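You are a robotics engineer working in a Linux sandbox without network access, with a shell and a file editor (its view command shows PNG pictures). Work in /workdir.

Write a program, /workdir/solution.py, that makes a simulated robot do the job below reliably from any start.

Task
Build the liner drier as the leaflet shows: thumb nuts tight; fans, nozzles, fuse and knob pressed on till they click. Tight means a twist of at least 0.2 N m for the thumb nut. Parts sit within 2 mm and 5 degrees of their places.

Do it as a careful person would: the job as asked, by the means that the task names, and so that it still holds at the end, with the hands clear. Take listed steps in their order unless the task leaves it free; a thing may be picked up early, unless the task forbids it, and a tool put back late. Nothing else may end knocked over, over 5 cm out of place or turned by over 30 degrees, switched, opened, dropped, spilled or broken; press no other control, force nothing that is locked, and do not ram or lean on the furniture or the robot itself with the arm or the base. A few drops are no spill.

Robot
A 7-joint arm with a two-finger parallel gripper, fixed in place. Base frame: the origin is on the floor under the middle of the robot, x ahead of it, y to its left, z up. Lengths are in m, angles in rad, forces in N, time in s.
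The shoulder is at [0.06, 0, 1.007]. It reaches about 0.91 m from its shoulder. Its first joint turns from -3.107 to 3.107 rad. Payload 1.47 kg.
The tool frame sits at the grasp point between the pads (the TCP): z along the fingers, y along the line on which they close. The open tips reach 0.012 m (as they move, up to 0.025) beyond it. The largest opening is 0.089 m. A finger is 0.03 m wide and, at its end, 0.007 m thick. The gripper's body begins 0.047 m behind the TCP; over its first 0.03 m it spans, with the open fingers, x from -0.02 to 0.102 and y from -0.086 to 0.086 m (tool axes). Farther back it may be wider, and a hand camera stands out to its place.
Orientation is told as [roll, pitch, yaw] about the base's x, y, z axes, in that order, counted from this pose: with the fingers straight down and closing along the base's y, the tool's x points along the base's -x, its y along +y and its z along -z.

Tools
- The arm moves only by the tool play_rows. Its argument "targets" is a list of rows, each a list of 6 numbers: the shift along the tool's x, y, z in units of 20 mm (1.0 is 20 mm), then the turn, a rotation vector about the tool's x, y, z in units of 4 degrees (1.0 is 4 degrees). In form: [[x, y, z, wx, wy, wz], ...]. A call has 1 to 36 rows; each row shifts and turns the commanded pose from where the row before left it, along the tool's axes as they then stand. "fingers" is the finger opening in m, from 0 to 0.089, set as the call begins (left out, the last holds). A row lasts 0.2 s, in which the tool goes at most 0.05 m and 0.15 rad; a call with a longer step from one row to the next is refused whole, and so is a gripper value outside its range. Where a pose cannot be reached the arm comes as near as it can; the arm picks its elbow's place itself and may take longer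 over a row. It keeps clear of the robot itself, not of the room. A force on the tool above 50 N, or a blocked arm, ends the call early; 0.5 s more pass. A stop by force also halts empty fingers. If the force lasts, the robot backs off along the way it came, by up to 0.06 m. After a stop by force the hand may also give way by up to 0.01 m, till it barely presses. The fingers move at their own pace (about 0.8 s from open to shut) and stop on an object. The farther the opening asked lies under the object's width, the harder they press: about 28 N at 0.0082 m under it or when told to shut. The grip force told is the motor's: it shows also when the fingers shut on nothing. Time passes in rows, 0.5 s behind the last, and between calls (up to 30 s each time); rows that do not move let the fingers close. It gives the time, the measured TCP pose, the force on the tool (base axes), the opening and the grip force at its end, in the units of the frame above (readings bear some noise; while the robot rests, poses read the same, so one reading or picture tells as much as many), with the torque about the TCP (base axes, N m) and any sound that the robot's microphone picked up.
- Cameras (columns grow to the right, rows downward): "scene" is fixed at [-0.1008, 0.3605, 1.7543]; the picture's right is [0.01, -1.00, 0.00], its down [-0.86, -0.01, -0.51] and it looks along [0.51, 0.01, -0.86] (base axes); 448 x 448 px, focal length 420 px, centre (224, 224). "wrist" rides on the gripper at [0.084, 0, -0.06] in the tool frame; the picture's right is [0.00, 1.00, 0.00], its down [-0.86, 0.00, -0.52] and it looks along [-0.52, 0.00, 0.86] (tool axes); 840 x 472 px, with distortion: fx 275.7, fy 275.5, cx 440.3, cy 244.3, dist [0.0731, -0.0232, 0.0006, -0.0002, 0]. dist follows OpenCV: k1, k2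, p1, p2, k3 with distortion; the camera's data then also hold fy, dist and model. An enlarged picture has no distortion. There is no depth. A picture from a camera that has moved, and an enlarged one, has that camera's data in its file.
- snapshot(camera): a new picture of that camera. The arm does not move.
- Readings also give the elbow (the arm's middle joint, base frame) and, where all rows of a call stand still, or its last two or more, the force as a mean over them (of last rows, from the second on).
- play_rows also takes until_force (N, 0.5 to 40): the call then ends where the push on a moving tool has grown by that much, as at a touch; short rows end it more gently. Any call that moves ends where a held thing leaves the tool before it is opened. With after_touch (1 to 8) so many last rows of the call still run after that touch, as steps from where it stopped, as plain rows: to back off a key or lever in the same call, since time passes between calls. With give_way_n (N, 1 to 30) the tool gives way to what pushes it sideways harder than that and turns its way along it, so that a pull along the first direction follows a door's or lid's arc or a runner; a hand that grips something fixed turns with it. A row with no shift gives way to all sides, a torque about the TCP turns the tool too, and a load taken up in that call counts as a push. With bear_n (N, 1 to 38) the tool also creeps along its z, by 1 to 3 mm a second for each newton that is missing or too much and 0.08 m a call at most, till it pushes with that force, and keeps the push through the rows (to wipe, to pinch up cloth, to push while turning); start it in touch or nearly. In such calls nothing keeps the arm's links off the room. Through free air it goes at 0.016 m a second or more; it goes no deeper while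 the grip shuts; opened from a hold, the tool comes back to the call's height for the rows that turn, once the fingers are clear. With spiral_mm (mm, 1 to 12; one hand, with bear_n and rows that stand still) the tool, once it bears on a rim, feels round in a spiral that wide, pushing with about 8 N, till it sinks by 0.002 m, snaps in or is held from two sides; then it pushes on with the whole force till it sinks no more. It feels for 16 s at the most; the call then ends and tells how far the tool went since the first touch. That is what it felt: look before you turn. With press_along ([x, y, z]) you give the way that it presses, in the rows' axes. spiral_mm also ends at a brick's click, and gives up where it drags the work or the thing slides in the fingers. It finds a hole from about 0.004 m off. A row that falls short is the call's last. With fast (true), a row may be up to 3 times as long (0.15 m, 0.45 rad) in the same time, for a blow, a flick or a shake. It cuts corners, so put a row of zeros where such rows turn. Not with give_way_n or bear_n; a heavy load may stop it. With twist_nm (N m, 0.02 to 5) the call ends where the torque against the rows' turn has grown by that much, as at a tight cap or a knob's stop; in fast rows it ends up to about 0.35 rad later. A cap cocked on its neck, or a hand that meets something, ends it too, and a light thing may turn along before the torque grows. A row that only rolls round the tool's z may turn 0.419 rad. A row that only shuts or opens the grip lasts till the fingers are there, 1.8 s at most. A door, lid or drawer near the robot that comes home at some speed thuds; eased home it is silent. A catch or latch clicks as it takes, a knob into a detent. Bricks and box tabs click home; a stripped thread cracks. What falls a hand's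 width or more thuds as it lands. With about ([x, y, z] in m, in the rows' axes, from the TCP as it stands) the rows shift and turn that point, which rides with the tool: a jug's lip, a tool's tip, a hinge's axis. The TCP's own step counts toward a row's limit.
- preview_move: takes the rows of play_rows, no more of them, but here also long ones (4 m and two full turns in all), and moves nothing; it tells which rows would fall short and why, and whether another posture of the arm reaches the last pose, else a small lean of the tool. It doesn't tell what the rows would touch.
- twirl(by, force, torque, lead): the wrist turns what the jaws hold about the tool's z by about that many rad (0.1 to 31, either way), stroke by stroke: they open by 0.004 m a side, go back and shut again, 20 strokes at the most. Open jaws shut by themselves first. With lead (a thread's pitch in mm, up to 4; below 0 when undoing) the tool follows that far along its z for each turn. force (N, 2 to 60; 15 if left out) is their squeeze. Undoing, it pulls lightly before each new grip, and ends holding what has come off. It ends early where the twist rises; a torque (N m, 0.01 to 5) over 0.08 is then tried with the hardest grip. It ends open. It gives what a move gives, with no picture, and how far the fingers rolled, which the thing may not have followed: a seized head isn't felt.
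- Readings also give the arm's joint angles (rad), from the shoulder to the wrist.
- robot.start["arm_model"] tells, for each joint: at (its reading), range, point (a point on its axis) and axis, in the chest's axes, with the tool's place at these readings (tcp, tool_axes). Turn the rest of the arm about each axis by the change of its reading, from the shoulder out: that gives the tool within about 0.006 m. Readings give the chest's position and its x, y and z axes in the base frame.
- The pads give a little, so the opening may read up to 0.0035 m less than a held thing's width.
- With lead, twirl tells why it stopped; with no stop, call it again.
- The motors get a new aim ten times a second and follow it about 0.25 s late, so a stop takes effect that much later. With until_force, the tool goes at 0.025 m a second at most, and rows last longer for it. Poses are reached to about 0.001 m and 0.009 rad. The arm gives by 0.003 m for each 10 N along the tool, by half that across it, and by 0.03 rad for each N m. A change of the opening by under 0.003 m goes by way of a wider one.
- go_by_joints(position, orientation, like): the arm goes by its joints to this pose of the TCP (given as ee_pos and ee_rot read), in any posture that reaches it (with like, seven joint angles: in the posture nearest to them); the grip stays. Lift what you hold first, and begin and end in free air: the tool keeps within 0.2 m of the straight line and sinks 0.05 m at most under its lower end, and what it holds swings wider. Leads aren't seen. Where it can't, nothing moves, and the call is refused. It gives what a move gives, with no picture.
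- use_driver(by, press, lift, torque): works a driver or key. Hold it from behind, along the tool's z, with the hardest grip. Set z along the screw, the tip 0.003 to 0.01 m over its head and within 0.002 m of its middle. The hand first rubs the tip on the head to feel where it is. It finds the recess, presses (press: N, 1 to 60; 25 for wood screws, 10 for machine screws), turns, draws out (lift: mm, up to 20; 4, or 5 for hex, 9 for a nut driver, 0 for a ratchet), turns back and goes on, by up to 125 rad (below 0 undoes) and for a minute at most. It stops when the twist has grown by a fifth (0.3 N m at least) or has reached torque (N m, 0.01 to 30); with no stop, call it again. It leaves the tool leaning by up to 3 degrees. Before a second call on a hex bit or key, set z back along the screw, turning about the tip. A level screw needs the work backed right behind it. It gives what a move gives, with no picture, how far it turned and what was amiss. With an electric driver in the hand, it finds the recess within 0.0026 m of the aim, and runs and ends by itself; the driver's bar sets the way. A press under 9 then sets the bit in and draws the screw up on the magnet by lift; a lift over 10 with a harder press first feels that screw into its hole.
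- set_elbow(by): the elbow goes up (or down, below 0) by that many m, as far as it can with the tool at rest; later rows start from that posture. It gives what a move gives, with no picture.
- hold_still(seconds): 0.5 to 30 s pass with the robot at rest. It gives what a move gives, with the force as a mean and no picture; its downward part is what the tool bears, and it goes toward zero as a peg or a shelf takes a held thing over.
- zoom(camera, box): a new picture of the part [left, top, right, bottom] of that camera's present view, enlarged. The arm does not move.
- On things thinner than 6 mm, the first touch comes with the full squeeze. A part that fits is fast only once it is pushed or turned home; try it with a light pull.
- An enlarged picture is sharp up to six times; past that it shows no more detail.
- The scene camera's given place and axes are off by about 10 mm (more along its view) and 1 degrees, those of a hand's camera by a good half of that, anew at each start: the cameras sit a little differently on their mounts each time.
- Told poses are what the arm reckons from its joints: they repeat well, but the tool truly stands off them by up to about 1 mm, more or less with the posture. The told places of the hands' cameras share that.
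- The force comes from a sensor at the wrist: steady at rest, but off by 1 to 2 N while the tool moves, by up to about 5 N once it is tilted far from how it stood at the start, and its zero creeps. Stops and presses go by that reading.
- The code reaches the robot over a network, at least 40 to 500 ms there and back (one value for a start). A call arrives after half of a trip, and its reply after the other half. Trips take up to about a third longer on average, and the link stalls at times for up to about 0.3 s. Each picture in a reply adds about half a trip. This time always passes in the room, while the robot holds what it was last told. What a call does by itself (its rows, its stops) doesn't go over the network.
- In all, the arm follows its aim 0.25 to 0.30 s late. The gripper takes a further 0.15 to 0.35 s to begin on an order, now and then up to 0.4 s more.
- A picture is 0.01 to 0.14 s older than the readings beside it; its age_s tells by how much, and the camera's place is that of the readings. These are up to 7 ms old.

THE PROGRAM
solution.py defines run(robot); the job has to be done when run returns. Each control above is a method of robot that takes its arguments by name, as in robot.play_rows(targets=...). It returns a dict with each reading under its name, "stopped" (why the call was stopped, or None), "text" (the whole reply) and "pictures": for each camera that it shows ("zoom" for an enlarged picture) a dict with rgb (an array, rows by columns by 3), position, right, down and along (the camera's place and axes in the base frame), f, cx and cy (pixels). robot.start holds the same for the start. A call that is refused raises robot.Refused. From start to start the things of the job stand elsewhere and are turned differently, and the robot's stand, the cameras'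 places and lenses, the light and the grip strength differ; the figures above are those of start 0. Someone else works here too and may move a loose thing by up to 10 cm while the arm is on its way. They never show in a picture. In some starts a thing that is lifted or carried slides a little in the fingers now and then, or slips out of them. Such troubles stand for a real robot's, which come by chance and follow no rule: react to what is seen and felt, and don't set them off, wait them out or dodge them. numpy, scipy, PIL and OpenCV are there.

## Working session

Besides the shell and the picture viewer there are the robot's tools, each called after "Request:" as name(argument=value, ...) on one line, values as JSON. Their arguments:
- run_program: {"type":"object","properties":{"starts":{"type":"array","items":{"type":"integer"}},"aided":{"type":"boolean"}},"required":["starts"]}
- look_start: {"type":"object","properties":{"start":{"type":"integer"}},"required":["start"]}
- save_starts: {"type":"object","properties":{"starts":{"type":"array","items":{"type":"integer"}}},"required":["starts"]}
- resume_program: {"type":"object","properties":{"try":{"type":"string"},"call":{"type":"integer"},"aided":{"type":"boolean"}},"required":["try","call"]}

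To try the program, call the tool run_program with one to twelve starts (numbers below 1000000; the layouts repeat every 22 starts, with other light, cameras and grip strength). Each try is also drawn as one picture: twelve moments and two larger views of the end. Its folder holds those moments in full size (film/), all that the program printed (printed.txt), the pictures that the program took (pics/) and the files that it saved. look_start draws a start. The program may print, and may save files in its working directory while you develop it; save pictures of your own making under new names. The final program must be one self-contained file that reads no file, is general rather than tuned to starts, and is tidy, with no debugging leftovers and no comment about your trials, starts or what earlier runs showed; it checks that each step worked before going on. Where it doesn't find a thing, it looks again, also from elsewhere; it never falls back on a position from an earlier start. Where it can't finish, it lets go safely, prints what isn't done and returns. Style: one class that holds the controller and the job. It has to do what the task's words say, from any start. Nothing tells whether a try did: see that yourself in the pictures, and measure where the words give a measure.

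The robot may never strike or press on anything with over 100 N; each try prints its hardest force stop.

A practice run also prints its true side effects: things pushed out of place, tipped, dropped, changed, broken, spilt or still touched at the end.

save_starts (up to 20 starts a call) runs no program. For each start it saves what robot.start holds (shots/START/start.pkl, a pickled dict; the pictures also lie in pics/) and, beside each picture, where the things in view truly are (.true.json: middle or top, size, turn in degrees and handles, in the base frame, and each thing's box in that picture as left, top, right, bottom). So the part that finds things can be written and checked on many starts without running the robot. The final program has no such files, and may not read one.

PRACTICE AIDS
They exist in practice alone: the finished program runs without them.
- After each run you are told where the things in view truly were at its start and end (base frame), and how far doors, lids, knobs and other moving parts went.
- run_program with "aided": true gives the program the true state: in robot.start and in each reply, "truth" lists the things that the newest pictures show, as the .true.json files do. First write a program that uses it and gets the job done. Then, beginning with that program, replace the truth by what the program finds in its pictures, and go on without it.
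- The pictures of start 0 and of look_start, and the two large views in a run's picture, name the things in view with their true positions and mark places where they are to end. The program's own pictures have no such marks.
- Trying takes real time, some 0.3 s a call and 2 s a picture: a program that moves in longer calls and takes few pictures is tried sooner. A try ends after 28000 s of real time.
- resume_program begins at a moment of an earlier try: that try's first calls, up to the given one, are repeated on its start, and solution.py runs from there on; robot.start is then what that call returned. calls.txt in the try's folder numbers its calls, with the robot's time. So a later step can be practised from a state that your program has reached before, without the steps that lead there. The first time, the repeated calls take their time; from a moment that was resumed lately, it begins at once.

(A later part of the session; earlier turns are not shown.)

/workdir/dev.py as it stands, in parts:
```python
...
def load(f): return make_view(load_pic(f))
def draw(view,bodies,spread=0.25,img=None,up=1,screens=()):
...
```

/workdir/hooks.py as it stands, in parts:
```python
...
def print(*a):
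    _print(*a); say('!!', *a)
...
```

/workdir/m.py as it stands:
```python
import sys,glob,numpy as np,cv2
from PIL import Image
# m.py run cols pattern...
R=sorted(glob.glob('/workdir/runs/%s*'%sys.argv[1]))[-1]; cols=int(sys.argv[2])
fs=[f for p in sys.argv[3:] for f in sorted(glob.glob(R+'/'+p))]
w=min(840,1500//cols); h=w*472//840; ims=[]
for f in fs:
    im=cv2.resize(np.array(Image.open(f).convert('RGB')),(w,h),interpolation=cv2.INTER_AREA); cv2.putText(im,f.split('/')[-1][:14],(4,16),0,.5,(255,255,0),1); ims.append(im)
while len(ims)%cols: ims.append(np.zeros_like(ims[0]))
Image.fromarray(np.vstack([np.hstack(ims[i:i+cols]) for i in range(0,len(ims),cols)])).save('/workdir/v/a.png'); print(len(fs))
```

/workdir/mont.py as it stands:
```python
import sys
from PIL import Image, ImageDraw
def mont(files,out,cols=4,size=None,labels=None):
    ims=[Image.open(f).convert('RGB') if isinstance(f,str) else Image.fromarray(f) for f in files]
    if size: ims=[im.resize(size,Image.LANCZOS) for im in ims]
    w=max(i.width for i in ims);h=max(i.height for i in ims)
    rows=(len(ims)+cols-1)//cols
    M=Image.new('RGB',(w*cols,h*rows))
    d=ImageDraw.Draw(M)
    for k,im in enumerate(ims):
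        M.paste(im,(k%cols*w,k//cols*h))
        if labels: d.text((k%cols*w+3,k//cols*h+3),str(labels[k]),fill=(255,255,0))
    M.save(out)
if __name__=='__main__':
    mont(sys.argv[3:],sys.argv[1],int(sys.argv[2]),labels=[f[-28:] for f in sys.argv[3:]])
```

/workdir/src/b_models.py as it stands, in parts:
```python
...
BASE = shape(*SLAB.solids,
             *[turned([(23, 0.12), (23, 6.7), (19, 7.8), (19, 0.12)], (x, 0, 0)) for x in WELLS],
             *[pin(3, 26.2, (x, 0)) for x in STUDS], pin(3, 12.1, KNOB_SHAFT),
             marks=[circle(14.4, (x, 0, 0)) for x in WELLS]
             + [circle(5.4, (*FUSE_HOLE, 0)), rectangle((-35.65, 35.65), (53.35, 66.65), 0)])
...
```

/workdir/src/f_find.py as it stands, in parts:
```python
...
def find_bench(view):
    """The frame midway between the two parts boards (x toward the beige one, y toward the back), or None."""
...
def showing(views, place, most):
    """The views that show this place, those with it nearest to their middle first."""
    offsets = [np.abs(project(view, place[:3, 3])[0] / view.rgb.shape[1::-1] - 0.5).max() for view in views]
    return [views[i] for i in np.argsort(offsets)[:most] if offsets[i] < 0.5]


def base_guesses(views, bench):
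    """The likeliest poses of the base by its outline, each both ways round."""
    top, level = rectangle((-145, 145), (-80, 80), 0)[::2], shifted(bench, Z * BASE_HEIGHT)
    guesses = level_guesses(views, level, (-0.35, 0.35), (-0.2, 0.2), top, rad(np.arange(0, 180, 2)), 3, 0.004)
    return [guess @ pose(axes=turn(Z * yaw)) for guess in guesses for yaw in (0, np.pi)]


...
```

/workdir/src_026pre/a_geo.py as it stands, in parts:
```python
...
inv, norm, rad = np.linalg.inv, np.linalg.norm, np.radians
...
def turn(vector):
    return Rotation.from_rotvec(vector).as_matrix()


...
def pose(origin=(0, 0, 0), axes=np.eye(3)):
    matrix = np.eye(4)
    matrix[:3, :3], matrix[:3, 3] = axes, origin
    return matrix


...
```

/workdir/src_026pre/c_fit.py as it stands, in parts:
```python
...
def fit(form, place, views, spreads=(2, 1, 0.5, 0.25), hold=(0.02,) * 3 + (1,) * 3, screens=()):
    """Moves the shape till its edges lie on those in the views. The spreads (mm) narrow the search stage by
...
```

Request:
run_program(starts=[48,50,53,55,56,57,44,41])

```text
start 48: the program ran to its end; ended at 1111 s after 460 calls; force stops 0; side effects: none; picture: runs/026_start48/film.png
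truly, at the start (base frame, m): liner drier base middle [0.442, 0.356, 0.775], turned -44.0 degrees; fan motor middle [0.248, 0.445, 0.773], turned 130.0 degrees; air duct middle [0.251, 0.614, 0.781], turned -47.0 degrees; heater barrel middle [0.262, 0.324, 0.758], turned 132.0 degrees; fan motor middle [0.805, -0.004, 0.765], turned -160.0 degrees; air duct middle [0.644, -0.006, 0.781], turned 64.0 degrees; heater barrel middle [0.636, 0.139, 0.766], turned -44.0 degrees; clamp bar middle [0.375, 0.199, 0.744], turned 163.0 degrees; air filter middle [0.099, 0.5, 0.754], turned -47.0 degrees; fan middle [0.217, 0.386, 0.751], turned -31.0 degrees; nozzle middle [0.2, 0.734, 0.779], turned -19.0 degrees; thumb nut middle [0.388, 0.599, 0.746], turned 174.0 degrees; fan middle [0.584, 0.208, 0.756], turned -97.0 degrees; nozzle middle [0.566, 0.048, 0.782], turned 168.0 degrees; thumb nut middle [0.511, 0.099, 0.754], turned -176.0 degrees; timer knob middle [0.72, 0.197, 0.756], turned 139.0 degrees
truly, at the end (base frame, m): liner drier base middle [0.442, 0.356, 0.775], turned -44.0 degrees; air duct middle [0.371, 0.425, 0.818], turned -60.0 degrees; heater barrel middle [0.514, 0.287, 0.861], turned 101.0 degrees; air duct middle [0.514, 0.287, 0.818], turned 102.0 degrees; heater barrel middle [0.371, 0.425, 0.861], turned 10.0 degrees; clamp bar middle [0.442, 0.356, 0.793], turned 136.0 degrees; air filter middle [0.484, 0.4, 0.788], turned 136.0 degrees; nozzle middle [0.513, 0.286, 0.906], turned -47.0 degrees; thumb nut middle [0.461, 0.338, 0.804], turned 59.0 degrees; nozzle middle [0.371, 0.424, 0.907], turned -145.0 degrees; thumb nut middle [0.423, 0.374, 0.804], turned -172.0 degrees; timer knob middle [0.427, 0.29, 0.794], turned 164.0 degrees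; fuse carrier middle [0.377, 0.339, 0.784], turned 5.0 degrees; spindle thumb nut middle [0.728, 0.375, 0.849], turned -45.0 degrees; clamp flange middle [0.728, 0.375, 0.837], turned -45.0 degrees
All parts of the liner drier are in place.

start 50: the program ran to its end; ended at 1234 s after 475 calls; force stops 0; side effects: none; picture: runs/026_start50/film.png
truly, at the start (base frame, m): liner drier base middle [0.431, 0.29, 0.775], turned -45.0 degrees; fan motor middle [0.258, 0.293, 0.765], turned 78.0 degrees; air duct middle [0.282, 0.427, 0.781], turned 31.0 degrees; heater barrel middle [0.229, 0.672, 0.764], turned 109.0 degrees; fan motor middle [0.54, 0.011, 0.773], turned 28.0 degrees; air duct middle [0.774, 0.117, 0.781], turned -131.0 degrees; heater barrel middle [0.391, 0.08, 0.758], turned 121.0 degrees; clamp bar middle [0.613, -0.097, 0.752], turned 3.0 degrees; air filter middle [0.125, 0.436, 0.754], turned -43.0 degrees; fan middle [0.553, 0.351, 0.748], turned -17.0 degrees; nozzle middle [0.215, 0.357, 0.782], turned 29.0 degrees; thumb nut middle [0.106, 0.353, 0.746], turned 51.0 degrees; fan middle [0.338, 0.148, 0.748], turned 103.0 degrees; nozzle middle [0.776, -0.097, 0.774], turned -173.0 degrees; thumb nut middle [0.81, 0.012, 0.746], turned 160.0 degrees; timer knob middle [0.533, 0.093, 0.756], turned 93.0 degrees
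truly, at the end (base frame, m): liner drier base middle [0.431, 0.29, 0.775], turned -45.0 degrees; air duct middle [0.361, 0.361, 0.818], turned 18.0 degrees; heater barrel middle [0.501, 0.22, 0.861], turned -86.0 degrees; air duct middle [0.502, 0.219, 0.818], turned -108.0 degrees; heater barrel middle [0.361, 0.36, 0.861], turned 157.0 degrees; clamp bar middle [0.432, 0.29, 0.793], turned -45.0 degrees; air filter middle [0.474, 0.332, 0.788], turned 135.0 degrees; nozzle middle [0.361, 0.36, 0.906], turned 16.0 degrees; thumb nut middle [0.413, 0.308, 0.804], turned -6.0 degrees; nozzle middle [0.502, 0.22, 0.906], turned -140.0 degrees; thumb nut middle [0.449, 0.272, 0.804], turned 153.0 degrees; timer knob middle [0.415, 0.224, 0.794], turned 120.0 degrees; fuse carrier middle [0.365, 0.274, 0.785], turned -103.0 degrees; spindle thumb nut middle [0.728, 0.304, 0.849], turned -45.0 degrees; clamp flange middle [0.728, 0.304, 0.837], turned -45.0 degrees; new pad middle [0.728, 0.304, 0.82], turned -45.0 degrees
All parts of the liner drier are in place.

start 53: the program ran to its end; ended at 1058 s after 462 calls; force stops 0; side effects: none; picture: runs/026_start53/film.png
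truly, at the start (base frame, m): liner drier base middle [0.364, 0.378, 0.775], turned -44.0 degrees; fan motor middle [-0.03, 0.491, 0.765], turned 10.0 degrees; air duct middle [0.251, 0.623, 0.781], turned -15.0 degrees; heater barrel middle [0.007, 0.584, 0.766], turned -57.0 degrees; fan motor middle [0.558, 0.149, 0.773], turned -74.0 degrees; air duct middle [0.581, 0.247, 0.781], turned 40.0 degrees; heater barrel middle [0.494, 0.45, 0.758], turned -163.0 degrees; clamp bar middle [0.324, 0.144, 0.744], turned -64.0 degrees; air filter middle [0.073, 0.525, 0.754], turned -41.0 degrees; fan middle [0.269, 0.295, 0.748], turned 156.0 degrees; nozzle middle [0.144, 0.717, 0.782], turned -19.0 degrees; thumb nut middle [0.014, 0.432, 0.746], turned -90.0 degrees; fan middle [0.14, 0.329, 0.748], turned 56.0 degrees; nozzle middle [0.515, 0.023, 0.782], turned 7.0 degrees; thumb nut middle [0.57, 0.069, 0.754], turned 39.0 degrees; timer knob middle [0.653, 0.091, 0.756], turned 123.0 degrees
truly, at the end (base frame, m): liner drier base middle [0.364, 0.378, 0.775], turned -44.0 degrees; air duct middle [0.292, 0.447, 0.818], turned -31.0 degrees; heater barrel middle [0.435, 0.309, 0.861], turned -113.0 degrees; air duct middle [0.436, 0.309, 0.818], turned 49.0 degrees; heater barrel middle [0.291, 0.446, 0.861], turned -143.0 degrees; clamp bar middle [0.364, 0.378, 0.793], turned -44.0 degrees; air filter middle [0.405, 0.421, 0.788], turned 136.0 degrees; nozzle middle [0.435, 0.309, 0.906], turned -63.0 degrees; thumb nut middle [0.383, 0.36, 0.804], turned -168.0 degrees; nozzle middle [0.291, 0.445, 0.906], turned 69.0 degrees; thumb nut middle [0.345, 0.395, 0.804], turned 67.0 degrees; timer knob middle [0.349, 0.311, 0.794], turned -105.0 degrees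; fuse carrier middle [0.298, 0.36, 0.784], turned -169.0 degrees; spindle thumb nut middle [0.658, 0.375, 0.849], turned -45.0 degrees; clamp flange middle [0.658, 0.375, 0.837], turned -45.0 degrees; new pad middle [0.658, 0.375, 0.82], turned -45.0 degrees
clamp bar: the fingers didn't close on the part
All parts of the liner drier are in place.

start 55: the program ran to its end; ended at 71 s after 45 calls; force stops 0; side effects: none; picture: runs/026_start55/film.png
truly, at the start (base frame, m): liner drier base middle [0.537, 0.032, 0.775], turned 18.0 degrees; fan motor middle [0.358, 0.258, 0.765], turned 149.0 degrees; air duct middle [0.627, 0.343, 0.781], turned -89.0 degrees; heater barrel middle [0.533, 0.342, 0.766], turned -89.0 degrees; fan motor middle [0.376, -0.302, 0.765], turned -51.0 degrees; air duct middle [0.571, -0.239, 0.781], turned -68.0 degrees; heater barrel middle [0.469, -0.321, 0.766], turned -67.0 degrees; clamp bar middle [0.419, -0.173, 0.752], turned -117.0 degrees; air filter middle [0.436, 0.361, 0.754], turned -89.0 degrees; fan middle [0.448, 0.493, 0.748], turned -63.0 degrees; nozzle middle [0.594, 0.429, 0.782], turned -89.0 degrees; thumb nut middle [0.7, 0.391, 0.746], turned -137.0 degrees; fan middle [0.558, -0.467, 0.748], turned -34.0 degrees; nozzle middle [0.635, -0.395, 0.779], turned 71.0 degrees; thumb nut middle [0.679, -0.172, 0.752], turned 162.0 degrees; timer knob middle [0.453, -0.419, 0.748], turned -115.0 degrees
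truly, at the end (base frame, m): liner drier base middle [0.537, 0.032, 0.775], turned 18.0 degrees; fan motor middle [0.358, 0.258, 0.765], turned 149.0 degrees; air duct middle [0.627, 0.343, 0.781], turned -89.0 degrees; heater barrel middle [0.533, 0.342, 0.766], turned -89.0 degrees; fan motor middle [0.376, -0.302, 0.765], turned -51.0 degrees; air duct middle [0.571, -0.239, 0.781], turned -68.0 degrees; heater barrel middle [0.469, -0.321, 0.766], turned -67.0 degrees; clamp bar middle [0.419, -0.173, 0.752], turned -117.0 degrees; air filter middle [0.436, 0.361, 0.754], turned -89.0 degrees; fan middle [0.448, 0.493, 0.748], turned -63.0 degrees; nozzle middle [0.594, 0.429, 0.782], turned -89.0 degrees; thumb nut middle [0.7, 0.391, 0.746], turned -137.0 degrees; fan middle [0.558, -0.467, 0.748], turned -34.0 degrees; nozzle middle [0.635, -0.395, 0.779], turned 71.0 degrees; thumb nut middle [0.679, -0.172, 0.752], turned 162.0 degrees; timer knob middle [0.453, -0.419, 0.748], turned -115.0 degrees
Stopped: the drier's base isn't to be found.
Not in place: motor, motor, fan, fan, duct, duct, clamp bar, thumb nut, thumb nut, knob, fuse, filter, heater barrel, heater barrel, nozzle, nozzle.

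start 56: the program ran to its end; ended at 1141 s after 486 calls; force stops 0; side effects: none; picture: runs/026_start56/film.png
truly, at the start (base frame, m): liner drier base middle [0.497, 0.299, 0.775], turned -48.0 degrees; fan motor middle [0.321, 0.222, 0.765], turned -117.0 degrees; air duct middle [0.313, 0.472, 0.781], turned -11.0 degrees; heater barrel middle [0.092, 0.492, 0.763], turned 10.0 degrees; fan motor middle [0.414, 0.205, 0.765], turned 14.0 degrees; air duct middle [0.591, 0.072, 0.781], turned -99.0 degrees; heater barrel middle [0.72, 0.023, 0.766], turned 86.0 degrees; clamp bar middle [0.666, -0.04, 0.752], turned -47.0 degrees; air filter middle [0.189, 0.436, 0.754], turned -45.0 degrees; fan middle [0.256, 0.296, 0.752], turned -99.0 degrees; nozzle middle [0.22, 0.515, 0.783], turned 80.0 degrees; thumb nut middle [0.146, 0.394, 0.746], turned 26.0 degrees; fan middle [0.625, -0.099, 0.748], turned -167.0 degrees; nozzle middle [0.831, -0.032, 0.778], turned -139.0 degrees; thumb nut middle [0.476, 0.105, 0.746], turned 135.0 degrees; timer knob middle [0.628, 0.161, 0.754], turned 130.0 degrees
truly, at the end (base frame, m): liner drier base middle [0.497, 0.299, 0.775], turned -48.0 degrees; air duct middle [0.429, 0.373, 0.818], turned -27.0 degrees; heater barrel middle [0.563, 0.226, 0.861], turned -72.0 degrees; air duct middle [0.564, 0.226, 0.818], turned -84.0 degrees; heater barrel middle [0.429, 0.374, 0.861], turned 131.0 degrees; clamp bar middle [0.496, 0.299, 0.793], turned -48.0 degrees; air filter middle [0.541, 0.339, 0.788], turned 132.0 degrees; nozzle middle [0.429, 0.373, 0.906], turned 49.0 degrees; thumb nut middle [0.514, 0.28, 0.804], turned -27.0 degrees; nozzle middle [0.563, 0.226, 0.907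], turned -122.0 degrees; thumb nut middle [0.479, 0.318, 0.804], turned 108.0 degrees; timer knob middle [0.478, 0.234, 0.794], turned -123.0 degrees; fuse carrier middle [0.43, 0.286, 0.784], turned -177.0 degrees; green parts board middle [0.272, 0.491, 0.749], turned -45.0 degrees
All parts of the liner drier are in place.

start 57: the program ran to its end; ended at 1196 s after 463 calls; force stops 0; side effects: none; picture: runs/026_start57/film.png
truly, at the start (base frame, m): liner drier base middle [0.502, 0.219, 0.775], turned -45.0 degrees; fan motor middle [0.293, 0.204, 0.765], turned 105.0 degrees; air duct middle [0.337, 0.486, 0.781], turned -45.0 degrees; heater barrel middle [0.163, 0.501, 0.764], turned 126.0 degrees; fan motor middle [0.638, 0.288, 0.765], turned -168.0 degrees; air duct middle [0.757, 0.085, 0.781], turned -51.0 degrees; heater barrel middle [0.461, 0.028, 0.758], turned 145.0 degrees; clamp bar middle [0.645, -0.147, 0.752], turned -7.0 degrees; air filter middle [0.189, 0.366, 0.754], turned -45.0 degrees; fan middle [0.405, 0.128, 0.748], turned -74.0 degrees; nozzle middle [0.29, 0.613, 0.778], turned 153.0 degrees; thumb nut middle [0.154, 0.318, 0.746], turned 82.0 degrees; fan middle [0.823, -0.192, 0.748], turned -61.0 degrees; nozzle middle [0.827, 0.018, 0.782], turned 116.0 degrees; thumb nut middle [0.357, 0.184, 0.746], turned -164.0 degrees; timer knob middle [0.581, -0.005, 0.756], turned -95.0 degrees
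truly, at the end (base frame, m): liner drier base middle [0.502, 0.219, 0.775], turned -45.0 degrees; air duct middle [0.431, 0.29, 0.818], turned -69.0 degrees; heater barrel middle [0.571, 0.149, 0.861], turned 50.0 degrees; air duct middle [0.572, 0.149, 0.818], turned -40.0 degrees; heater barrel middle [0.43, 0.29, 0.861], turned -173.0 degrees; clamp bar middle [0.502, 0.219, 0.793], turned -45.0 degrees; air filter middle [0.545, 0.261, 0.788], turned -45.0 degrees; nozzle middle [0.431, 0.29, 0.906], turned 98.0 degrees; thumb nut middle [0.52, 0.201, 0.804], turned 16.0 degrees; nozzle middle [0.57, 0.149, 0.906], turned 133.0 degrees; thumb nut middle [0.483, 0.238, 0.804], turned -167.0 degrees; timer knob middle [0.486, 0.153, 0.794], turned -44.0 degrees; fuse carrier middle [0.436, 0.203, 0.784], turned 69.0 degrees; spindle thumb nut middle [0.799, 0.233, 0.849], turned -45.0 degrees; clamp flange middle [0.799, 0.233, 0.837], turned -45.0 degrees; green parts board middle [0.272, 0.421, 0.749], turned -45.0 degrees
All parts of the liner drier are in place.

start 44: the program ran to its end; ended at 1386 s after 568 calls; force stops 0; side effects: none; picture: runs/026_start44/film.png
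truly, at the start (base frame, m): liner drier base middle [0.502, 0.361, 0.775], turned -45.0 degrees; fan motor middle [0.284, 0.557, 0.773], turned -26.0 degrees; air duct middle [0.299, 0.677, 0.781], turned -131.0 degrees; heater barrel middle [0.356, 0.601, 0.766], turned -26.0 degrees; fan motor middle [0.923, 0.138, 0.754], turned 89.0 degrees; air duct middle [0.769, 0.196, 0.781], turned -45.0 degrees; heater barrel middle [0.772, -0.069, 0.758], turned -72.0 degrees; clamp bar middle [0.716, 0.02, 0.752], turned 36.0 degrees; air filter middle [0.179, 0.503, 0.754], turned -43.0 degrees; fan middle [0.448, 0.175, 0.748], turned -93.0 degrees; nozzle middle [0.29, 0.384, 0.779], turned 124.0 degrees; thumb nut middle [0.642, 0.397, 0.746], turned -116.0 degrees; fan middle [0.349, 0.269, 0.748], turned 9.0 degrees; nozzle middle [0.906, 0.039, 0.763], turned -42.0 degrees; thumb nut middle [0.658, 0.075, 0.754], turned -67.0 degrees; timer knob middle [0.481, 0.105, 0.748], turned 173.0 degrees
truly, at the end (base frame, m): liner drier base middle [0.502, 0.361, 0.775], turned -45.0 degrees; air duct middle [0.572, 0.29, 0.818], turned -176.0 degrees; heater barrel middle [0.432, 0.431, 0.861], turned -37.0 degrees; air duct middle [0.431, 0.431, 0.818], turned -15.0 degrees; heater barrel middle [0.572, 0.291, 0.861], turned -40.0 degrees; clamp bar middle [0.503, 0.36, 0.793], turned -45.0 degrees; air filter middle [0.544, 0.403, 0.788], turned 135.0 degrees; nozzle middle [0.432, 0.431, 0.906], turned 125.0 degrees; thumb nut middle [0.52, 0.342, 0.804], turned -172.0 degrees; nozzle middle [0.572, 0.291, 0.906], turned -93.0 degrees; thumb nut middle [0.484, 0.379, 0.804], turned -55.0 degrees; timer knob middle [0.486, 0.295, 0.794], turned -154.0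 degrees; fuse carrier middle [0.436, 0.344, 0.784], turned 105.0 degrees
motor: the part has slipped out of the fingers
filter: the part has slipped out of the fingers
All parts of the liner drier are in place.

start 41: the program ran to its end; ended at 1588 s after 534 calls; force stops 0; side effects: none; picture: runs/026_start41/film.png
truly, at the start (base frame, m): liner drier base middle [0.373, 0.354, 0.775], turned 44.0 degrees; fan motor middle [0.307, 0.509, 0.773], turned 88.0 degrees; air duct middle [0.214, 0.6, 0.781], turned -39.0 degrees; heater barrel middle [0.024, 0.544, 0.763], turned 36.0 degrees; fan motor middle [0.697, 0.185, 0.773], turned -117.0 degrees; air duct middle [0.633, 0.237, 0.781], turned 140.0 degrees; heater barrel middle [0.457, 0.075, 0.762], turned 32.0 degrees; clamp bar middle [0.627, 0.016, 0.752], turned 13.0 degrees; air filter middle [0.118, 0.507, 0.754], turned -45.0 degrees; fan middle [0.233, 0.478, 0.756], turned 114.0 degrees; nozzle middle [0.155, 0.672, 0.782], turned 74.0 degrees; thumb nut middle [0.199, 0.343, 0.746], turned 149.0 degrees; fan middle [0.579, 0.462, 0.748], turned -36.0 degrees; nozzle middle [0.885, 0.162, 0.763], turned -22.0 degrees; thumb nut middle [0.794, 0.022, 0.746], turned 60.0 degrees; timer knob middle [0.501, 0.225, 0.748], turned -81.0 degrees
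truly, at the end (base frame, m): liner drier base middle [0.373, 0.354, 0.775], turned 44.0 degrees; air duct middle [0.445, 0.423, 0.818], turned -69.0 degrees; heater barrel middle [0.299, 0.285, 0.861], turned -34.0 degrees; air duct middle [0.3, 0.285, 0.818], turned 172.0 degrees; heater barrel middle [0.444, 0.422, 0.861], turned 49.0 degrees; clamp bar middle [0.373, 0.355, 0.793], turned 43.0 degrees; air filter middle [0.332, 0.398, 0.788], turned 44.0 degrees; nozzle middle [0.299, 0.285, 0.906], turned 41.0 degrees; thumb nut middle [0.354, 0.336, 0.804], turned 51.0 degrees; nozzle middle [0.444, 0.422, 0.907], turned 74.0 degrees; thumb nut middle [0.391, 0.372, 0.804], turned 75.0 degrees; timer knob middle [0.438, 0.336, 0.794], turned -63.0 degrees; fuse carrier middle [0.387, 0.288, 0.784], turned -34.0 degrees; green parts board middle [0.202, 0.562, 0.749], turned -45.0 degrees
nozzle: the part has slipped out of the fingers
All parts of the liner drier are in place.
```

```bash
cd /workdir; cat runs/026_start55/log.txt; ls runs/026_start55/pics | head -60; cat runs/026_start55/calls.txt | head -50; ./S 026
```

```text
scan 19
scan 43
!! Stopped: the drier's base isn't to be found.
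!! Not in place: motor, motor, fan, fan, duct, duct, clamp bar, thumb nut, thumb nut, knob, fuse, filter, heater barrel, heater barrel, nozzle, nozzle.
end cpu 5
000_scene.json
000_scene.png
000_wrist.json
000_wrist.png
004_zoom.json
004_zoom.png
006_zoom.json
006_zoom.png
009_zoom.json
009_zoom.png
011_zoom.json
011_zoom.png
014_zoom.json
014_zoom.png
016_zoom.json
016_zoom.png
019_zoom.json
019_zoom.png
021_zoom.json
021_zoom.png
024_zoom.json
024_zoom.png
026_zoom.json
026_zoom.png
029_zoom.json
029_zoom.png
031_zoom.json
031_zoom.png
034_zoom.json
034_zoom.png
036_zoom.json
036_zoom.png
039_zoom.json
039_zoom.png
041_zoom.json
041_zoom.png
044_zoom.json
044_zoom.png
046_zoom.json
046_zoom.png
049_zoom.json
049_zoom.png
051_zoom.json
051_zoom.png
054_zoom.json
054_zoom.png
1 2.5 s go_by_joints
2 6.6 s play_rows
3 6.9 s zoom
4 9.6 s play_rows
5 9.9 s zoom
6 12.7 s play_rows
7 12.9 s zoom
8 15.7 s play_rows
9 15.9 s zoom
10 18.7 s play_rows
11 19.0 s zoom
12 21.8 s play_rows
13 22.0 s zoom
14 24.8 s play_rows
15 25.0 s zoom
16 27.8 s play_rows
17 28.0 s zoom
18 30.6 s play_rows
19 30.8 s zoom
20 34.0 s play_rows
21 34.2 s zoom
22 37.1 s play_rows
23 37.3 s zoom
24 39.9 s play_rows
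25 40.1 s zoom
26 42.8 s play_rows
27 43.0 s zoom
28 45.6 s play_rows
29 45.8 s zoom
30 48.4 s play_rows
31 48.7 s zoom
32 51.3 s play_rows
33 51.5 s zoom
34 54.1 s play_rows
35 54.4 s zoom
36 57.0 s play_rows
37 57.2 s zoom
38 59.8 s play_rows
39 60.0 s zoom
40 62.9 s play_rows
41 63.1 s zoom
42 65.5 s play_rows
43 65.7 s zoom
44 68.5 s play_rows
45 70.8 s go_by_joints
## 026_start41
 scan 20; [2 fan @72] sp*; b8[-2,-2,7]; [3 fan @96] touch*; b8[-2,-2,7]; [7 thu @192] sp; tw; tw; tw; tw; tw; MAKE FAST 223; tw; tw; tw!; [8 thu @232] plan0.82 r0.74 l9; put down 248; tw; tw; tw!; [9 kno @277] touch*; b8[-2,0,7]; [10 fus @303] plan1.36 r0.73 l9; b8[-2,-2,6]; b12[-1,-1,9]*; [11 fil @332] plan3.64 r0.52 l26; put down 348; SLID share 0.71 [-1.6 0.1 5.2] [0.1 -1.1 -0.2]; sp; [14 noz @417] sp*; b8[-2,-2,7]; [15 noz @442] plan1.38L r0.82 l30; #451 row 4: the held thing left the tool; !! nozzle: the part has slipped out of the fingers; review 455 gone [] new [('nozzle', 0.52, [828.0, 161.0, 773.0], 106)] missing []; plan1.22L r0.79 l25; put down 471; plan5.13 r0.60 l40; MOVED share 0.74 [-1.62 8.48 -0.51] [4.4 -0.4 -0. ] tilt 104.8; plan5.04 r0.61 l40; put down 491; SLID share 0.58 [-0.4 -0.1 7.1] [0.1 -0.8 0. ]; sp*; b8[-2,-1,7]; LOW base share 0.47; LOW base share 0.47; LOW base share 0.47; inspect NOT heat share 0.34 [-1.52 -0.57 -2.2 ] [1.4 0.7 -0.3] tilt 1.5; LOW base share 0.41; LOW base share 0.47; LOW base share 0.47; LOW base share 0.47; LOW base share 0.47; LOW base share 0.47; LOW base share 0.47; LOW base share 0.47; LOW base share 0.47; inspect NOT duct share 0.33 [-0.9 -0.38 1.88] [1.1 -2. 0.1] tilt 2.2; LOW base share 0.40; inspect NOT duct share 0.00 [-0.6 -0.42 -0.37] [0.1 0.2 -0.3] tilt 0.2; LOW base share 0.47; !! All parts of the liner drier are in place.; end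 cpu 103;
## 026_start44
 scan 19; [1 mot @50] plan3.50L r0.85 l40; put down 67; plan4.62 r0.60 l45; review 71 gone ['duct'] new [('duct', 0.82, [684.0, 228.0, 748.0], 0)] missing []; plan0.38L r0.60 l0; put down 87; plan2.94 r0.53 l55; put down 103; !! motor: the part has slipped out of the fingers; review 116 gone [] new [('motor', 0.51, [304.0, 505.0, 748.0], 0)] missing []; [2 fan @139] sp*; b8[-2,-2,7]; [3 fan @165] sp*; b8[-2,-1,7]; [7 thu @258] sp; tw; tw; tw; tw!; [8 thu @289] sp; tw; tw; tw!; [9 kno @317] b8[-2,-1,7]*; [10 fus @343] b8[-2,-2,6]; b12[-2,-2,9]*; [11 fil @371] plan4.07 r0.53 l24; SLID share 0.15 [-15.8 0.1 11.1] [2.1 11.4 -1.1]; #384 row 1: the held thing left the tool; !! filter: the part has slipped out of the fingers; review 388 gone [] new [('filter', 0.62, [607.0, 98.0, 754.0], 90)] missing []; plan4.14 r0.57 l24; put down 405; SLID share 0.54 [0.4 -1.1 3.1] [-0. 0.2 -0.5]; sp; [14 noz @472] sp*; b8[-1,-2,7]; [15 noz @499] plan1.62L r0.83 l38; put down 516; plan4.90 r0.60 l65; MOVED share 0.66 [0.11 -9.42 -0.42] [-4.1 0. -0. ] tilt 106.0; plan4.95 r0.60 l65; put down 536; sp*; b8[-1,-1,6]; !! All parts of the liner drier are in place.; end cpu 119;
## 026_start48
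 scan 20; [2 fan @72] sp*; b8[-1,-2,7]; [3 fan @99] sp*; b8[-2,-1,7]; [7 thu @198] tw; tw; tw!; inspect NOT thum share 0.30 [0.46 -0.23 0.18] [1.1 -0.2 -0.1] tilt 1.0; [8 thu @234] sp; tw; tw; tw!; inspect NOT thum share 0.32 [0.61 -0.02 -0.11] [1.4 -0.3 -0.1] tilt 1.3; [9 kno @269] touch*; b8[-1,-1,8]; [10 fus @292] b8[-2,-2,6]; b12[-1,-1,9]*; [11 fil @320] plan3.18 r0.51 l20; put down 336; sp; [14 noz @401] sp*; b8[-1,-1,7]; [15 noz @428] plan2.73 r0.73 l3; sp*; b8[-3,-1,6]; LOW base share 0.48; !! All parts of the liner drier are in place.; end cpu 88;
## 026_start50
 scan 20; [2 fan @75] sp*; b8[-1,-2,7]; [3 fan @102] sp*; b8[-2,-1,7]; [4 duc @129] review 131 gone [] new [('spare ring', 0.48, [113.0, 534.0, 740.0], 2)] missing []; [7 thu @195] tw; tw; tw!; [8 thu @224] plan1.09 r0.75 l15; put down 240; sp; tw; tw; tw!; LOW base share 0.49; [9 kno @271] sp*; b8[-1,-1,7]; [10 fus @298] review 300 gone ['spare ring'] new [('spare ring', 0.58, [122.0, 532.0, 748.0], 0)] missing []; b8[-2,-1,6]; b12[-2,-1,10]*; [11 fil @327] plan3.55 r0.45 l26; put down 344; sp; [13 hea @392] plan1.16 r0.69 l1; sp; [14 noz @416] sp*; b8[0,-1,7]; [15 noz @443] sp*; b8[-1,-1,7]; !! All parts of the liner drier are in place.; end cpu 91;
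## 026_start53
 scan 19; [0 mot @27] sp; [1 mot @51] sp; [2 fan @76] sp*; b8[-1,-2,7]; [3 fan @103] sp*; b8[-2,-2,7]; [6 cla @175] plan3.17 r0.30 l15; !! clamp bar: the fingers didn't close on the part; review 187 gone [] new [('clamp bar', 0.74, [313.0, 204.0, 740.0], 0)] missing []; [7 thu @210] sp; tw; tw; tw!; [8 thu @238] tw; tw; tw!; [9 kno @266] sp*; b8[-1,-1,7]; [10 fus @291] b8[-2,-2,6]; b12[-2,-1,10]*; [11 fil @316] plan4.03 r0.53 l24; put down 335; sp; [13 hea @380] LOW base share 0.47; sp; [14 noz @406] LOW base share 0.48; sp*; b8[0,-2,7]; [15 noz @430] sp*; b8[-1,-1,6]; !! All parts of the liner drier are in place.; end cpu 84;
## 026_start55
 scan 19; scan 43; !! Stopped: the drier's base isn't to be found.; !! Not in place: motor, motor, fan, fan, duct, duct, clamp bar, thumb nut, thumb nut, knob, fuse, filter, heater barrel, heater barrel, nozzle, nozzle; end cpu 5;
## 026_start56
 scan 20; [1 mot @49] sp; [2 fan @76] touch*; b8[-1,-1,7]; [3 fan @101] sp*; b8[-2,-1,7]; [7 thu @197] tw; tw; tw!; [8 thu @225] tw; tw; tw!; [9 kno @255] plan2.18 r0.59 l4; put down 271; touch*; b8[-2,-1,8]; [10 fus @297] sp; b8[-2,-2,7]; b12[-2,-1,10]*; [11 fil @326] plan0.34L r0.45 l4; put down 342; plan4.29 r0.60 l25; put down 360; sp; [14 noz @430] sp*; b8[-1,-3,6]; [15 noz @457] plan2.49 r0.76 l13; sp*; b8[-2,-2,7]; LOW base share 0.42; !! All parts of the liner drier are in place.; end cpu 102;
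## 026_start57
 scan 20; [0 mot @29] sp; [2 fan @80] sp*; b8[-2,-1,8]; [3 fan @107] plan2.59 r0.79 l20; touch*; b8[-2,-1,7]; [6 cla @177] sp; [7 thu @203] sp; tw; tw; tw!; [8 thu @232] tw; tw; tw!; [9 kno @259] sp*; b8[-2,-1,7]; [10 fus @286] sp*; b8[-2,-1,7]; [11 fil @314] plan4.03 r0.40 l24; put down 330; sp; [13 hea @372] plan2.90L r0.52 l50; MOVED share 0.23 [0. 0. 0.] [0. -0. 0.] tilt 170.9; review 379 gone [] new [('heater barrel', 0.62, [168.0, 497.0, 746.0], 18)] missing []; LOW base share 0.47; [14 noz @402] sp*; b8[-1,-2,7]; [15 noz @429] plan1.51 r0.75 l10; sp*; b8[-2,-2,6]; inspect NOT thum share 0.32 [-0.07 0.35 0.41] [1.5 -0.6 -0.3] tilt 1.7; !! All parts of the liner drier are in place.; end cpu 89;
```

View /workdir/runs/026_start55/film.png

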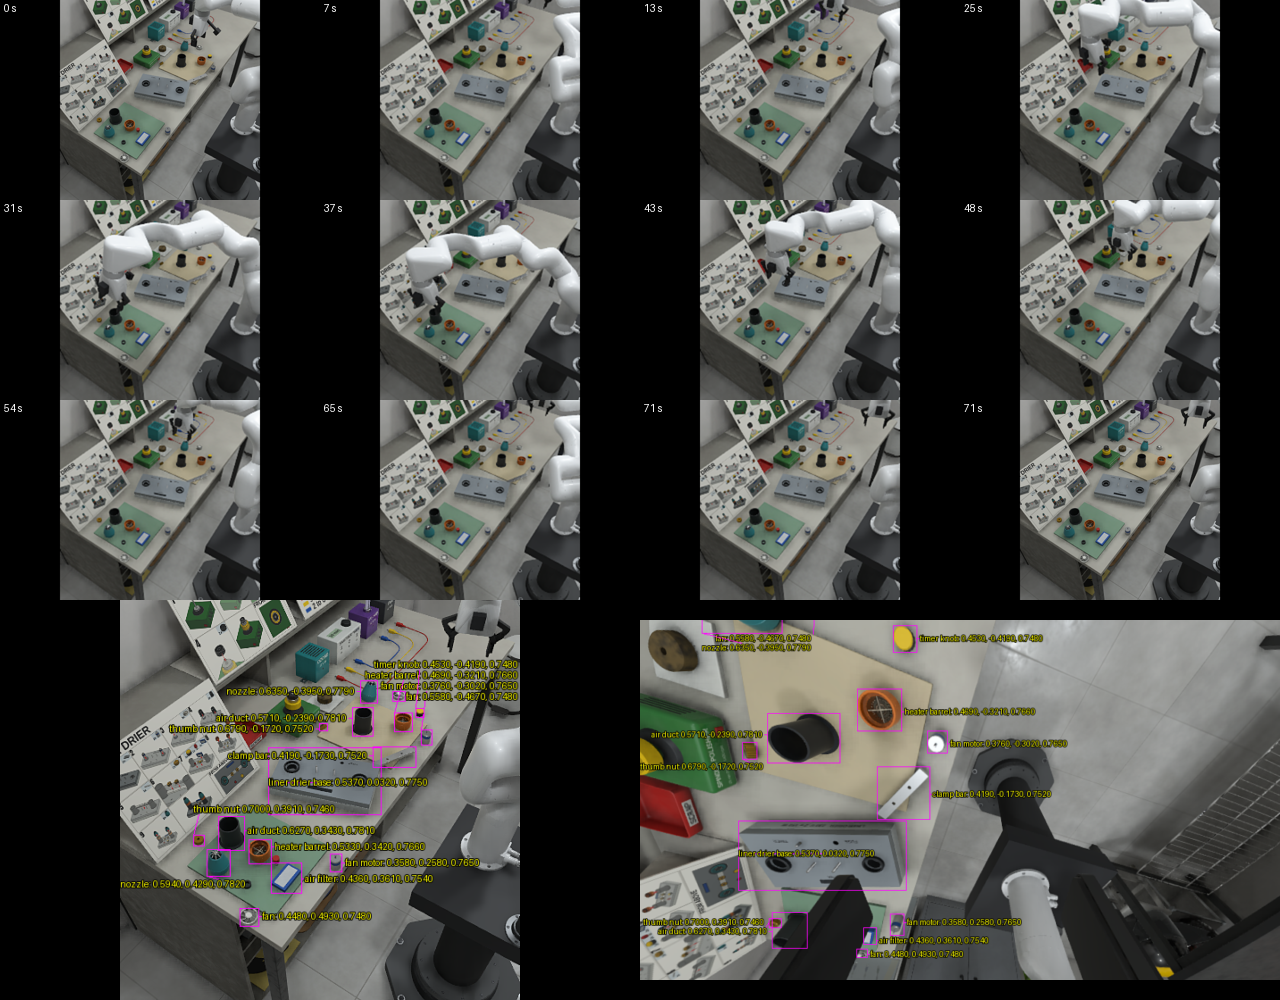

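```bash
cd /workdir && cat dev.py | head -60; python3 m.py 026_start55 5 'pics/000_scene.png' 'pics/00[469]_zoom.png' 'pics/01[1469]_zoom.png' 'pics/02[14]_zoom.png'
```

```text
import glob,json,sys,os,pickle,time
from PIL import Image
_src=sorted(glob.glob('/workdir/src/*.py'))
for _f in _src: exec(compile(open(_f).read(),_f,'exec'),globals())
from mont import mont
np.set_printoptions(precision=4,suppress=True,linewidth=170)
def load_pic(f):
    d=json.load(open(f.replace('.png','.json'))); d['rgb']=np.array(Image.open(f).convert('RGB')); return d
def load(f): return make_view(load_pic(f))
def draw(view,bodies,spread=0.25,img=None,up=1,screens=()):
    im=view.rgb.copy() if img is None else img
    if up!=1: im=cv2.resize(im,None,fx=up,fy=up,interpolation=cv2.INTER_CUBIC)
    for form,place in bodies:
        e=visible_edges(form,place,view,screens)
        if len(e)<1: continue
        pts,off,ac,w=match_edges(view,place,e,spread*MM)
        px=(project(view,pts)[0]+.5)*up-.5
        for p,k in zip(px,w): cv2.circle(im,(int(p[0]*16),int(p[1]*16)),16,(0,255,0) if k>.4 else (255,0,255),-1,cv2.LINE_AA,4)
    return im
def crop(view,im,P,half,size=400,up=1):
    px,d=project(view,np.array(P)); h=half*view.f/d*up; px=px*up
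    M=np.array([[size/2/h,0,size/2-px[0]*size/2/h],[0,size/2/h,size/2-px[1]*size/2/h]])
    return cv2.warpAffine(im,M,(size,size),flags=cv2.INTER_CUBIC)
def fit_dims(make,dims,free,groups,spreads=(1,.5,.3,.2,.15),hold=(0.02,)*3+(1,)*3):
    """groups: list of [pose, views]; alternates with a joint solve on dims (mm)."""
    dims=dict(dims)
    for sp in spreads:
      for it in range(3):
        form=make(**dims); n=len(free); N=n+6*len(groups); H=np.zeros((N,N)); g=np.zeros(N)
        H[:n,:n]=np.eye(n)/1.0**2
        forms=[make(**{**dims,k:dims[k]+1e-4}) for k in free]
        for gi,G in enumerate(groups):
            s=slice(n+6*gi,n+6*gi+6); H[s,s]+=np.diag(1/np.square(hold))
            for v in G[1]:
                eye=carry(inv(G[0]),v.camera[:3,3])
                al=lambda f:np.vstack([f.edges]+[outline(x,eye) for x in f.solids if x.profile is not None])
                E=al(form); ok=inside(v,project(v,carry(G[0],E[:,:3]))[0])&~hidden(carry(G[0],E[:,:3]+.15*MM*E[:,6:]),v.camera[:3,3],[(form,G[0])]+v.screens)
                if ok.sum()<5: continue
                pts,off,ac,w=match_edges(v,G[0],E[ok],sp*MM)
                J=np.zeros((len(pts),N)); J[:,s]=np.c_[ac,np.cross(pts-G[0][:3,3],ac)]
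                for k,f in enumerate(forms):
                    E2=al(f)
                    if len(E2)==len(E): J[:,k]=np.sum(((E2[ok,:3]-E[ok,:3])/1e-4)@G[0][:3,:3].T*ac,1)
                W=J.T*w/(2*sp*MM)**2; H+=W@J; g+=W@off
        d=np.linalg.solve(H,g)
        for k,name in enumerate(free): dims[name]+=d[k]
        for gi,G in enumerate(groups): G[0]=nudged(G[0],d[n+6*gi:n+6*gi+6])
    sd=np.sqrt(np.diag(np.linalg.inv(H))[:n])
    print({k:(round(float(dims[k]),2),round(float(s),2)) for k,s in zip(free,sd)})
    return dims
import types
class _U(pickle.Unpickler):
    def find_class(s,m,n):
        return super().find_class(m,n)
def datasets():
    D={}
    for f in sorted(glob.glob('/workdir/runs/0*_start*/data.pkl')):
        D[int(f.split('_start')[1].split('/')[0])]=f
    return dict(sorted(D.items()))
def get(n): return pickle.load(open(datasets()[n],'rb'))
10
```

View /workdir/v/a.png

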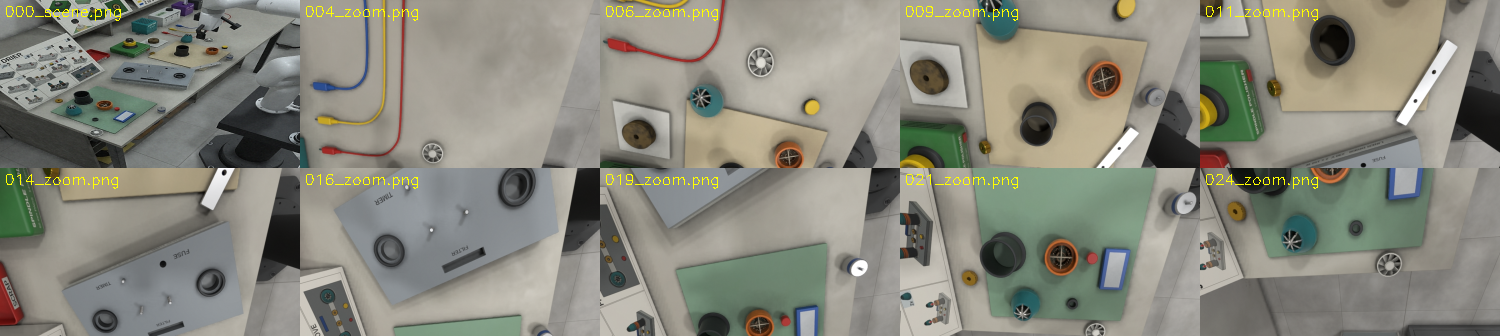

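```bash
cd /workdir && cat > t47.py <<'EOF'
from dev import *
R='runs/026_start55/pics/'
bench=find_bench(load(R+'000_scene.png')); print(bench)
fs=sorted(glob.glob(R+'*_zoom.png'))
for ff in (fs[:9],fs[9:]):
    views=[load(f) for f in ff]
    print([v.rgb.shape for v in views][:2])
    G=base_guesses(views,bench)
    for p in G:
        print(p[:3,3],np.degrees(np.arctan2(p[1,0],p[0,0])),[(round(r.share,2),r.pose[:3,3].round(3)) for v in showing(views,p,3) for r in [fit(BASE,p,[v],(6,3,1.5,.8,.5))]])
    T=pose([0.537,0.032,0.785],turn(Z*rad(18)))
    for yaw in (0,np.pi):
        p=T@pose(axes=turn(Z*yaw))
        print('true',[(round(r.share,2),r.pose[:3,3].round(3)) for v in showing(views,p,3) for r in [fit(BASE,p,[v],(6,3,1.5,.8,.5))]])
    vs=showing(views,T,3)
    Image.fromarray(np.hstack([draw(v,[(BASE,T)],1) for v in vs[:2]])).save('v/a.png')
    break
EOF
OMP_NUM_THREADS=1 python3 t47.py
```

```text
[[-0.     1.     0.     0.55 ]
 [-1.    -0.     0.     0.025]
 [ 0.     0.     1.     0.74 ]
 [ 0.     0.     0.     1.   ]]
[(475, 840, 3), (475, 840, 3)]
[0.642 0.351 0.785] -90.00000000000001 [(np.float64(0.17), array([0.644, 0.348, 0.789])), (np.float64(0.24), array([0.633, 0.34 , 0.807])), (np.float64(0.18), array([0.649, 0.36 , 0.787]))]
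[0.642 0.351 0.785] 89.99999999999999 [(np.float64(0.18), array([0.644, 0.345, 0.79 ])), (np.float64(0.23), array([0.634, 0.34 , 0.806])), (np.float64(0.18), array([0.647, 0.359, 0.792]))]
[0.586 0.351 0.785] -90.00000000000001 [(np.float64(0.1), array([0.582, 0.356, 0.785])), (np.float64(0.19), array([0.59 , 0.359, 0.781])), (np.float64(0.18), array([0.593, 0.345, 0.786]))]
[0.586 0.351 0.785] 89.99999999999999 [(np.float64(0.13), array([0.586, 0.356, 0.78 ])), (np.float64(0.21), array([0.59 , 0.357, 0.798])), (np.float64(0.18), array([0.592, 0.343, 0.796]))]
[0.49  0.351 0.785] -88.00000000000003 [(np.float64(0.1), array([0.483, 0.359, 0.759])), (np.float64(0.21), array([0.484, 0.357, 0.785]))]
[0.49  0.351 0.785] 91.99999999999997 [(np.float64(0.08), array([0.483, 0.355, 0.765])), (np.float64(0.2), array([0.482, 0.361, 0.762]))]
true [(np.float64(0.78), array([0.542, 0.032, 0.799])), (np.float64(0.46), array([0.54 , 0.032, 0.793]))]
true [(np.float64(0.68), array([0.542, 0.032, 0.799])), (np.float64(0.43), array([0.54 , 0.032, 0.793]))]
```

View /workdir/v/a.png

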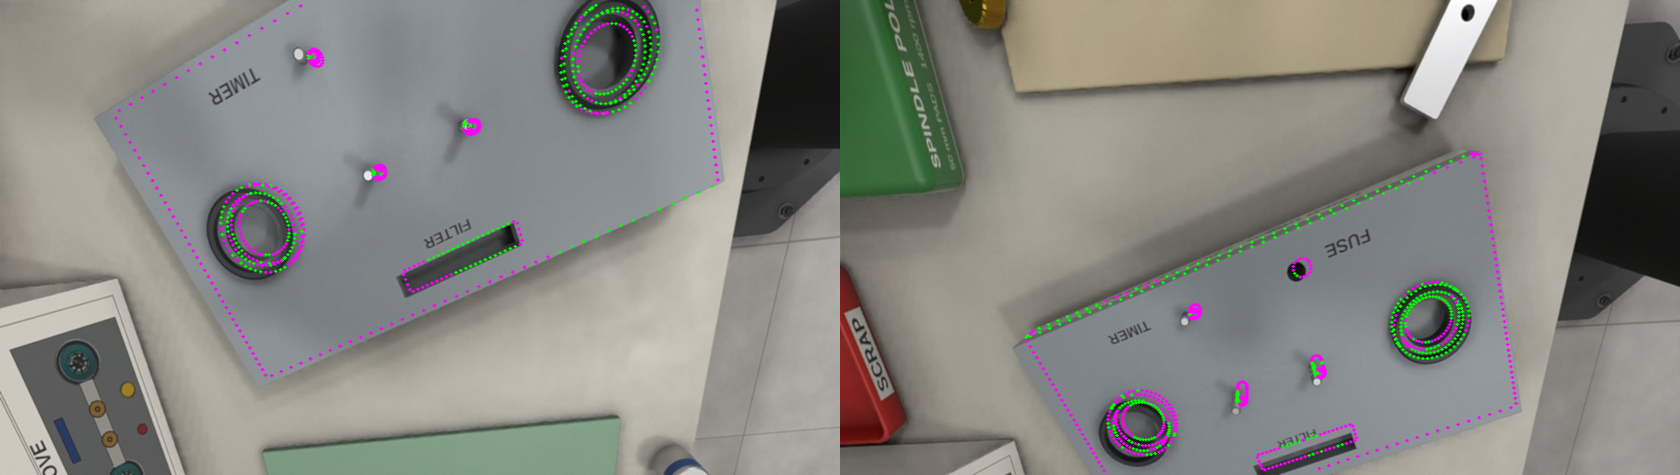

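```bash
cd /workdir && grep -H "^cal" runs/*/log.txt | sed 's/runs.//;s/.log.txt:cal//' | cut -c1-80 | sort -t_ -k2 -u | head -50; head -30 runs/026_start48/calls.txt | tr '\n' ';'; ls runs/026_start48/pics | head -34 | tr '\n' ' '
```

```text
016_start0 [-1.97 1.07 -17.17] [-0.3 -0.2 0.1] views 6 base [502.44 360.52 784.7
016_start10 [0.16 -0.2 10.72] [-0.6 -0. -0.1] views 6 base [544.28 311.03 785.08
017_start15 [3.61 -1.78 0.23] [0.2 0.2 -0.5] views 6 base [535.92 254.78 785.51]
017_start19 [1.38 -0.56 2.04] [0. -0. -1.] views 6 base [373.91 354.52 785.2 ] [
020_start23 [-0.85 -2.75 13.83] [-0.2 -0.3 -0.4] views 6 base [360.28 359.82 785
019_start24 [-1.35 6.39 6.16] [0.1 -0.3 0. ] views 6 base [396.26 271.49 784.98]
025_start25 [-3.54 1.57 -0.55] [-0.1 -0.6 -0.3] views 6 base [431.23 361.1 785.1
025_start26 [0.8 -0.04 7.3 ] [0.3 -0.6 -0.1] views 6 base [442. 355.37 785.52] [
025_start27 [3.55 8.3 6.83] [-0. -0.2 -0.2] views 6 base [430.64 431.89 785.31] 
025_start28 [2.64 -3.56 -1.86] [-0.3 0.1 -0. ] views 6 base [431.47 290.06 785.6
020_start29 [-6.33 -0.9 12.22] [0. 0.8 -0.1] views 6 base [468.34 409.46 785.18]
018_start30 [10.12 -4.14 -3.5 ] [0.6 -0.7 -0.1] views 6 base [445. 247.04 785.13
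014_start31 [2.72 -5.07 8.54] [0.5 -0. 1.1] views 6 [0.62 0.69 0.63 0.55 0.62 0.
020_start33 [-0.43 2.25 6.56] [0.4 -0.4 -0. ] views 6 base [536.48 32.29 785.65]
025_start34 [0.13 -1. -3.5 ] [0.1 0.4 0. ] views 6 base [497.23 298.48 785.23] [
025_start35 [1.31 -1.98 11.53] [0.2 -0.3 0.7] views 6 base [502.36 218.37 784.98
025_start36 [1.24 -3.15 10.27] [0.1 -0.3 0.3] views 6 base [460.91 333.44 785.44
020_start38 [-0.67 -2.36 -0.81] [-0.2 0. 0.1] views 6 base [537.86 325.6 785.57]
025_start39 [-6.89 -0.87 -11.12] [1.4 0.1 -0.5] views 6 base [458.79 369.65 785.
025_start40 [4.46 1.15 -2.03] [0.5 0. 0.2] views 6 base [473.44 316.77 785.75] [
026_start41 [-3.65 -0.95 6.51] [-0.8 -0. -0.8] views 6 base [372.59 354.07 785.8
026_start44 [-0.35 5.13 -4.29] [0.8 0.1 0.4] views 6 base [502. 361.43 785.25] [
025_start46 [-0.95 1.29 -6.45] [-0.3 -0.8 -0.3] views 6 base [396.73 271.26 785.
026_start48 [2.64 -2.36 2.7 ] [0.4 -0.2 -0.1] views 6 base [442.51 355.85 785.02
026_start50 [2.65 -3.4 14.18] [0.1 -0.4 0.2] views 6 base [431.38 290.45 785.41]
025_start51 [-1.73 4.82 1.65] [0.1 -0.1 0.2] views 6 base [468.08 408.99 785.34]
025_start52 [0.3 -4.45 3.2 ] [0.1 0.8 0.3] views 6 base [445.73 247.89 784.9 ] [
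026_start53 [5.55 0.93 6. ] [-0.4 0.1 0.3] views 6 base [363.06 378.17 784.93] [
026_start56 [5.28 3.02 13.96] [0.2 -0.1 0.4] views 6 base [497. 298.81 785.33] [
026_start57 [-1.81 -1.05 -11.19] [0.8 0.1 -0. ] views 6 base [502.62 218.83 785.
017_start8 [2.72 0.84 -1.69] [-0.1 0.7 0.1] views 6 base [444.67 247.21 785.17] 
012_start9 [-2.13 -4.76 -0.79] [-0.1 -0.1  0.3] views 6 [0.73 0.78 0.76 0.65 0.7
015_start9 [-2.21 -4.57 -1.04] [-0.1 -0.1 0.3] views 6 [0.74 0.77 0.76 0.66 0.72
1 1.5 s go_by_joints;2 4.3 s play_rows;3 4.4 s zoom;4 7.1 s play_rows;5 7.2 s zoom;6 9.9 s play_rows;7 10.0 s zoom;8 12.7 s play_rows;9 12.8 s zoom;10 15.5 s play_rows;11 15.6 s zoom;12 18.2 s play_rows;13 18.4 s zoom;14 20.8 s play_rows;15 21.0 s zoom;16 23.6 s play_rows;17 23.8 s zoom;18 30.7 s play_rows;19 32.0 s set_elbow;20 32.1 s zoom;21 41.1 s play_rows;22 41.2 s zoom;23 46.1 s play_rows;24 46.2 s zoom;25 52.1 s play_rows;26 52.2 s zoom;27 56.7 s play_rows;28 56.8 s zoom;29 78.1 s play_rows;30 78.2 s zoom;000_scene.json 000_scene.png 000_wrist.json 000_wrist.png 003_zoom.json 003_zoom.png 006_zoom.json 006_zoom.png 008_zoom.json 008_zoom.png 011_zoom.json 011_zoom.png 013_zoom.json 013_zoom.png 016_zoom.json 016_zoom.png 018_zoom.json 018_zoom.png 021_zoom.json 021_zoom.png 025_zoom.json 025_zoom.png 028_zoom.json 028_zoom.png 031_zoom.json 031_zoom.png 034_zoom.json 034_zoom.png 036_zoom.json 036_zoom.png 039_zoom.json 039_zoom.png 040_zoom.json 040_zoom.png 
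```

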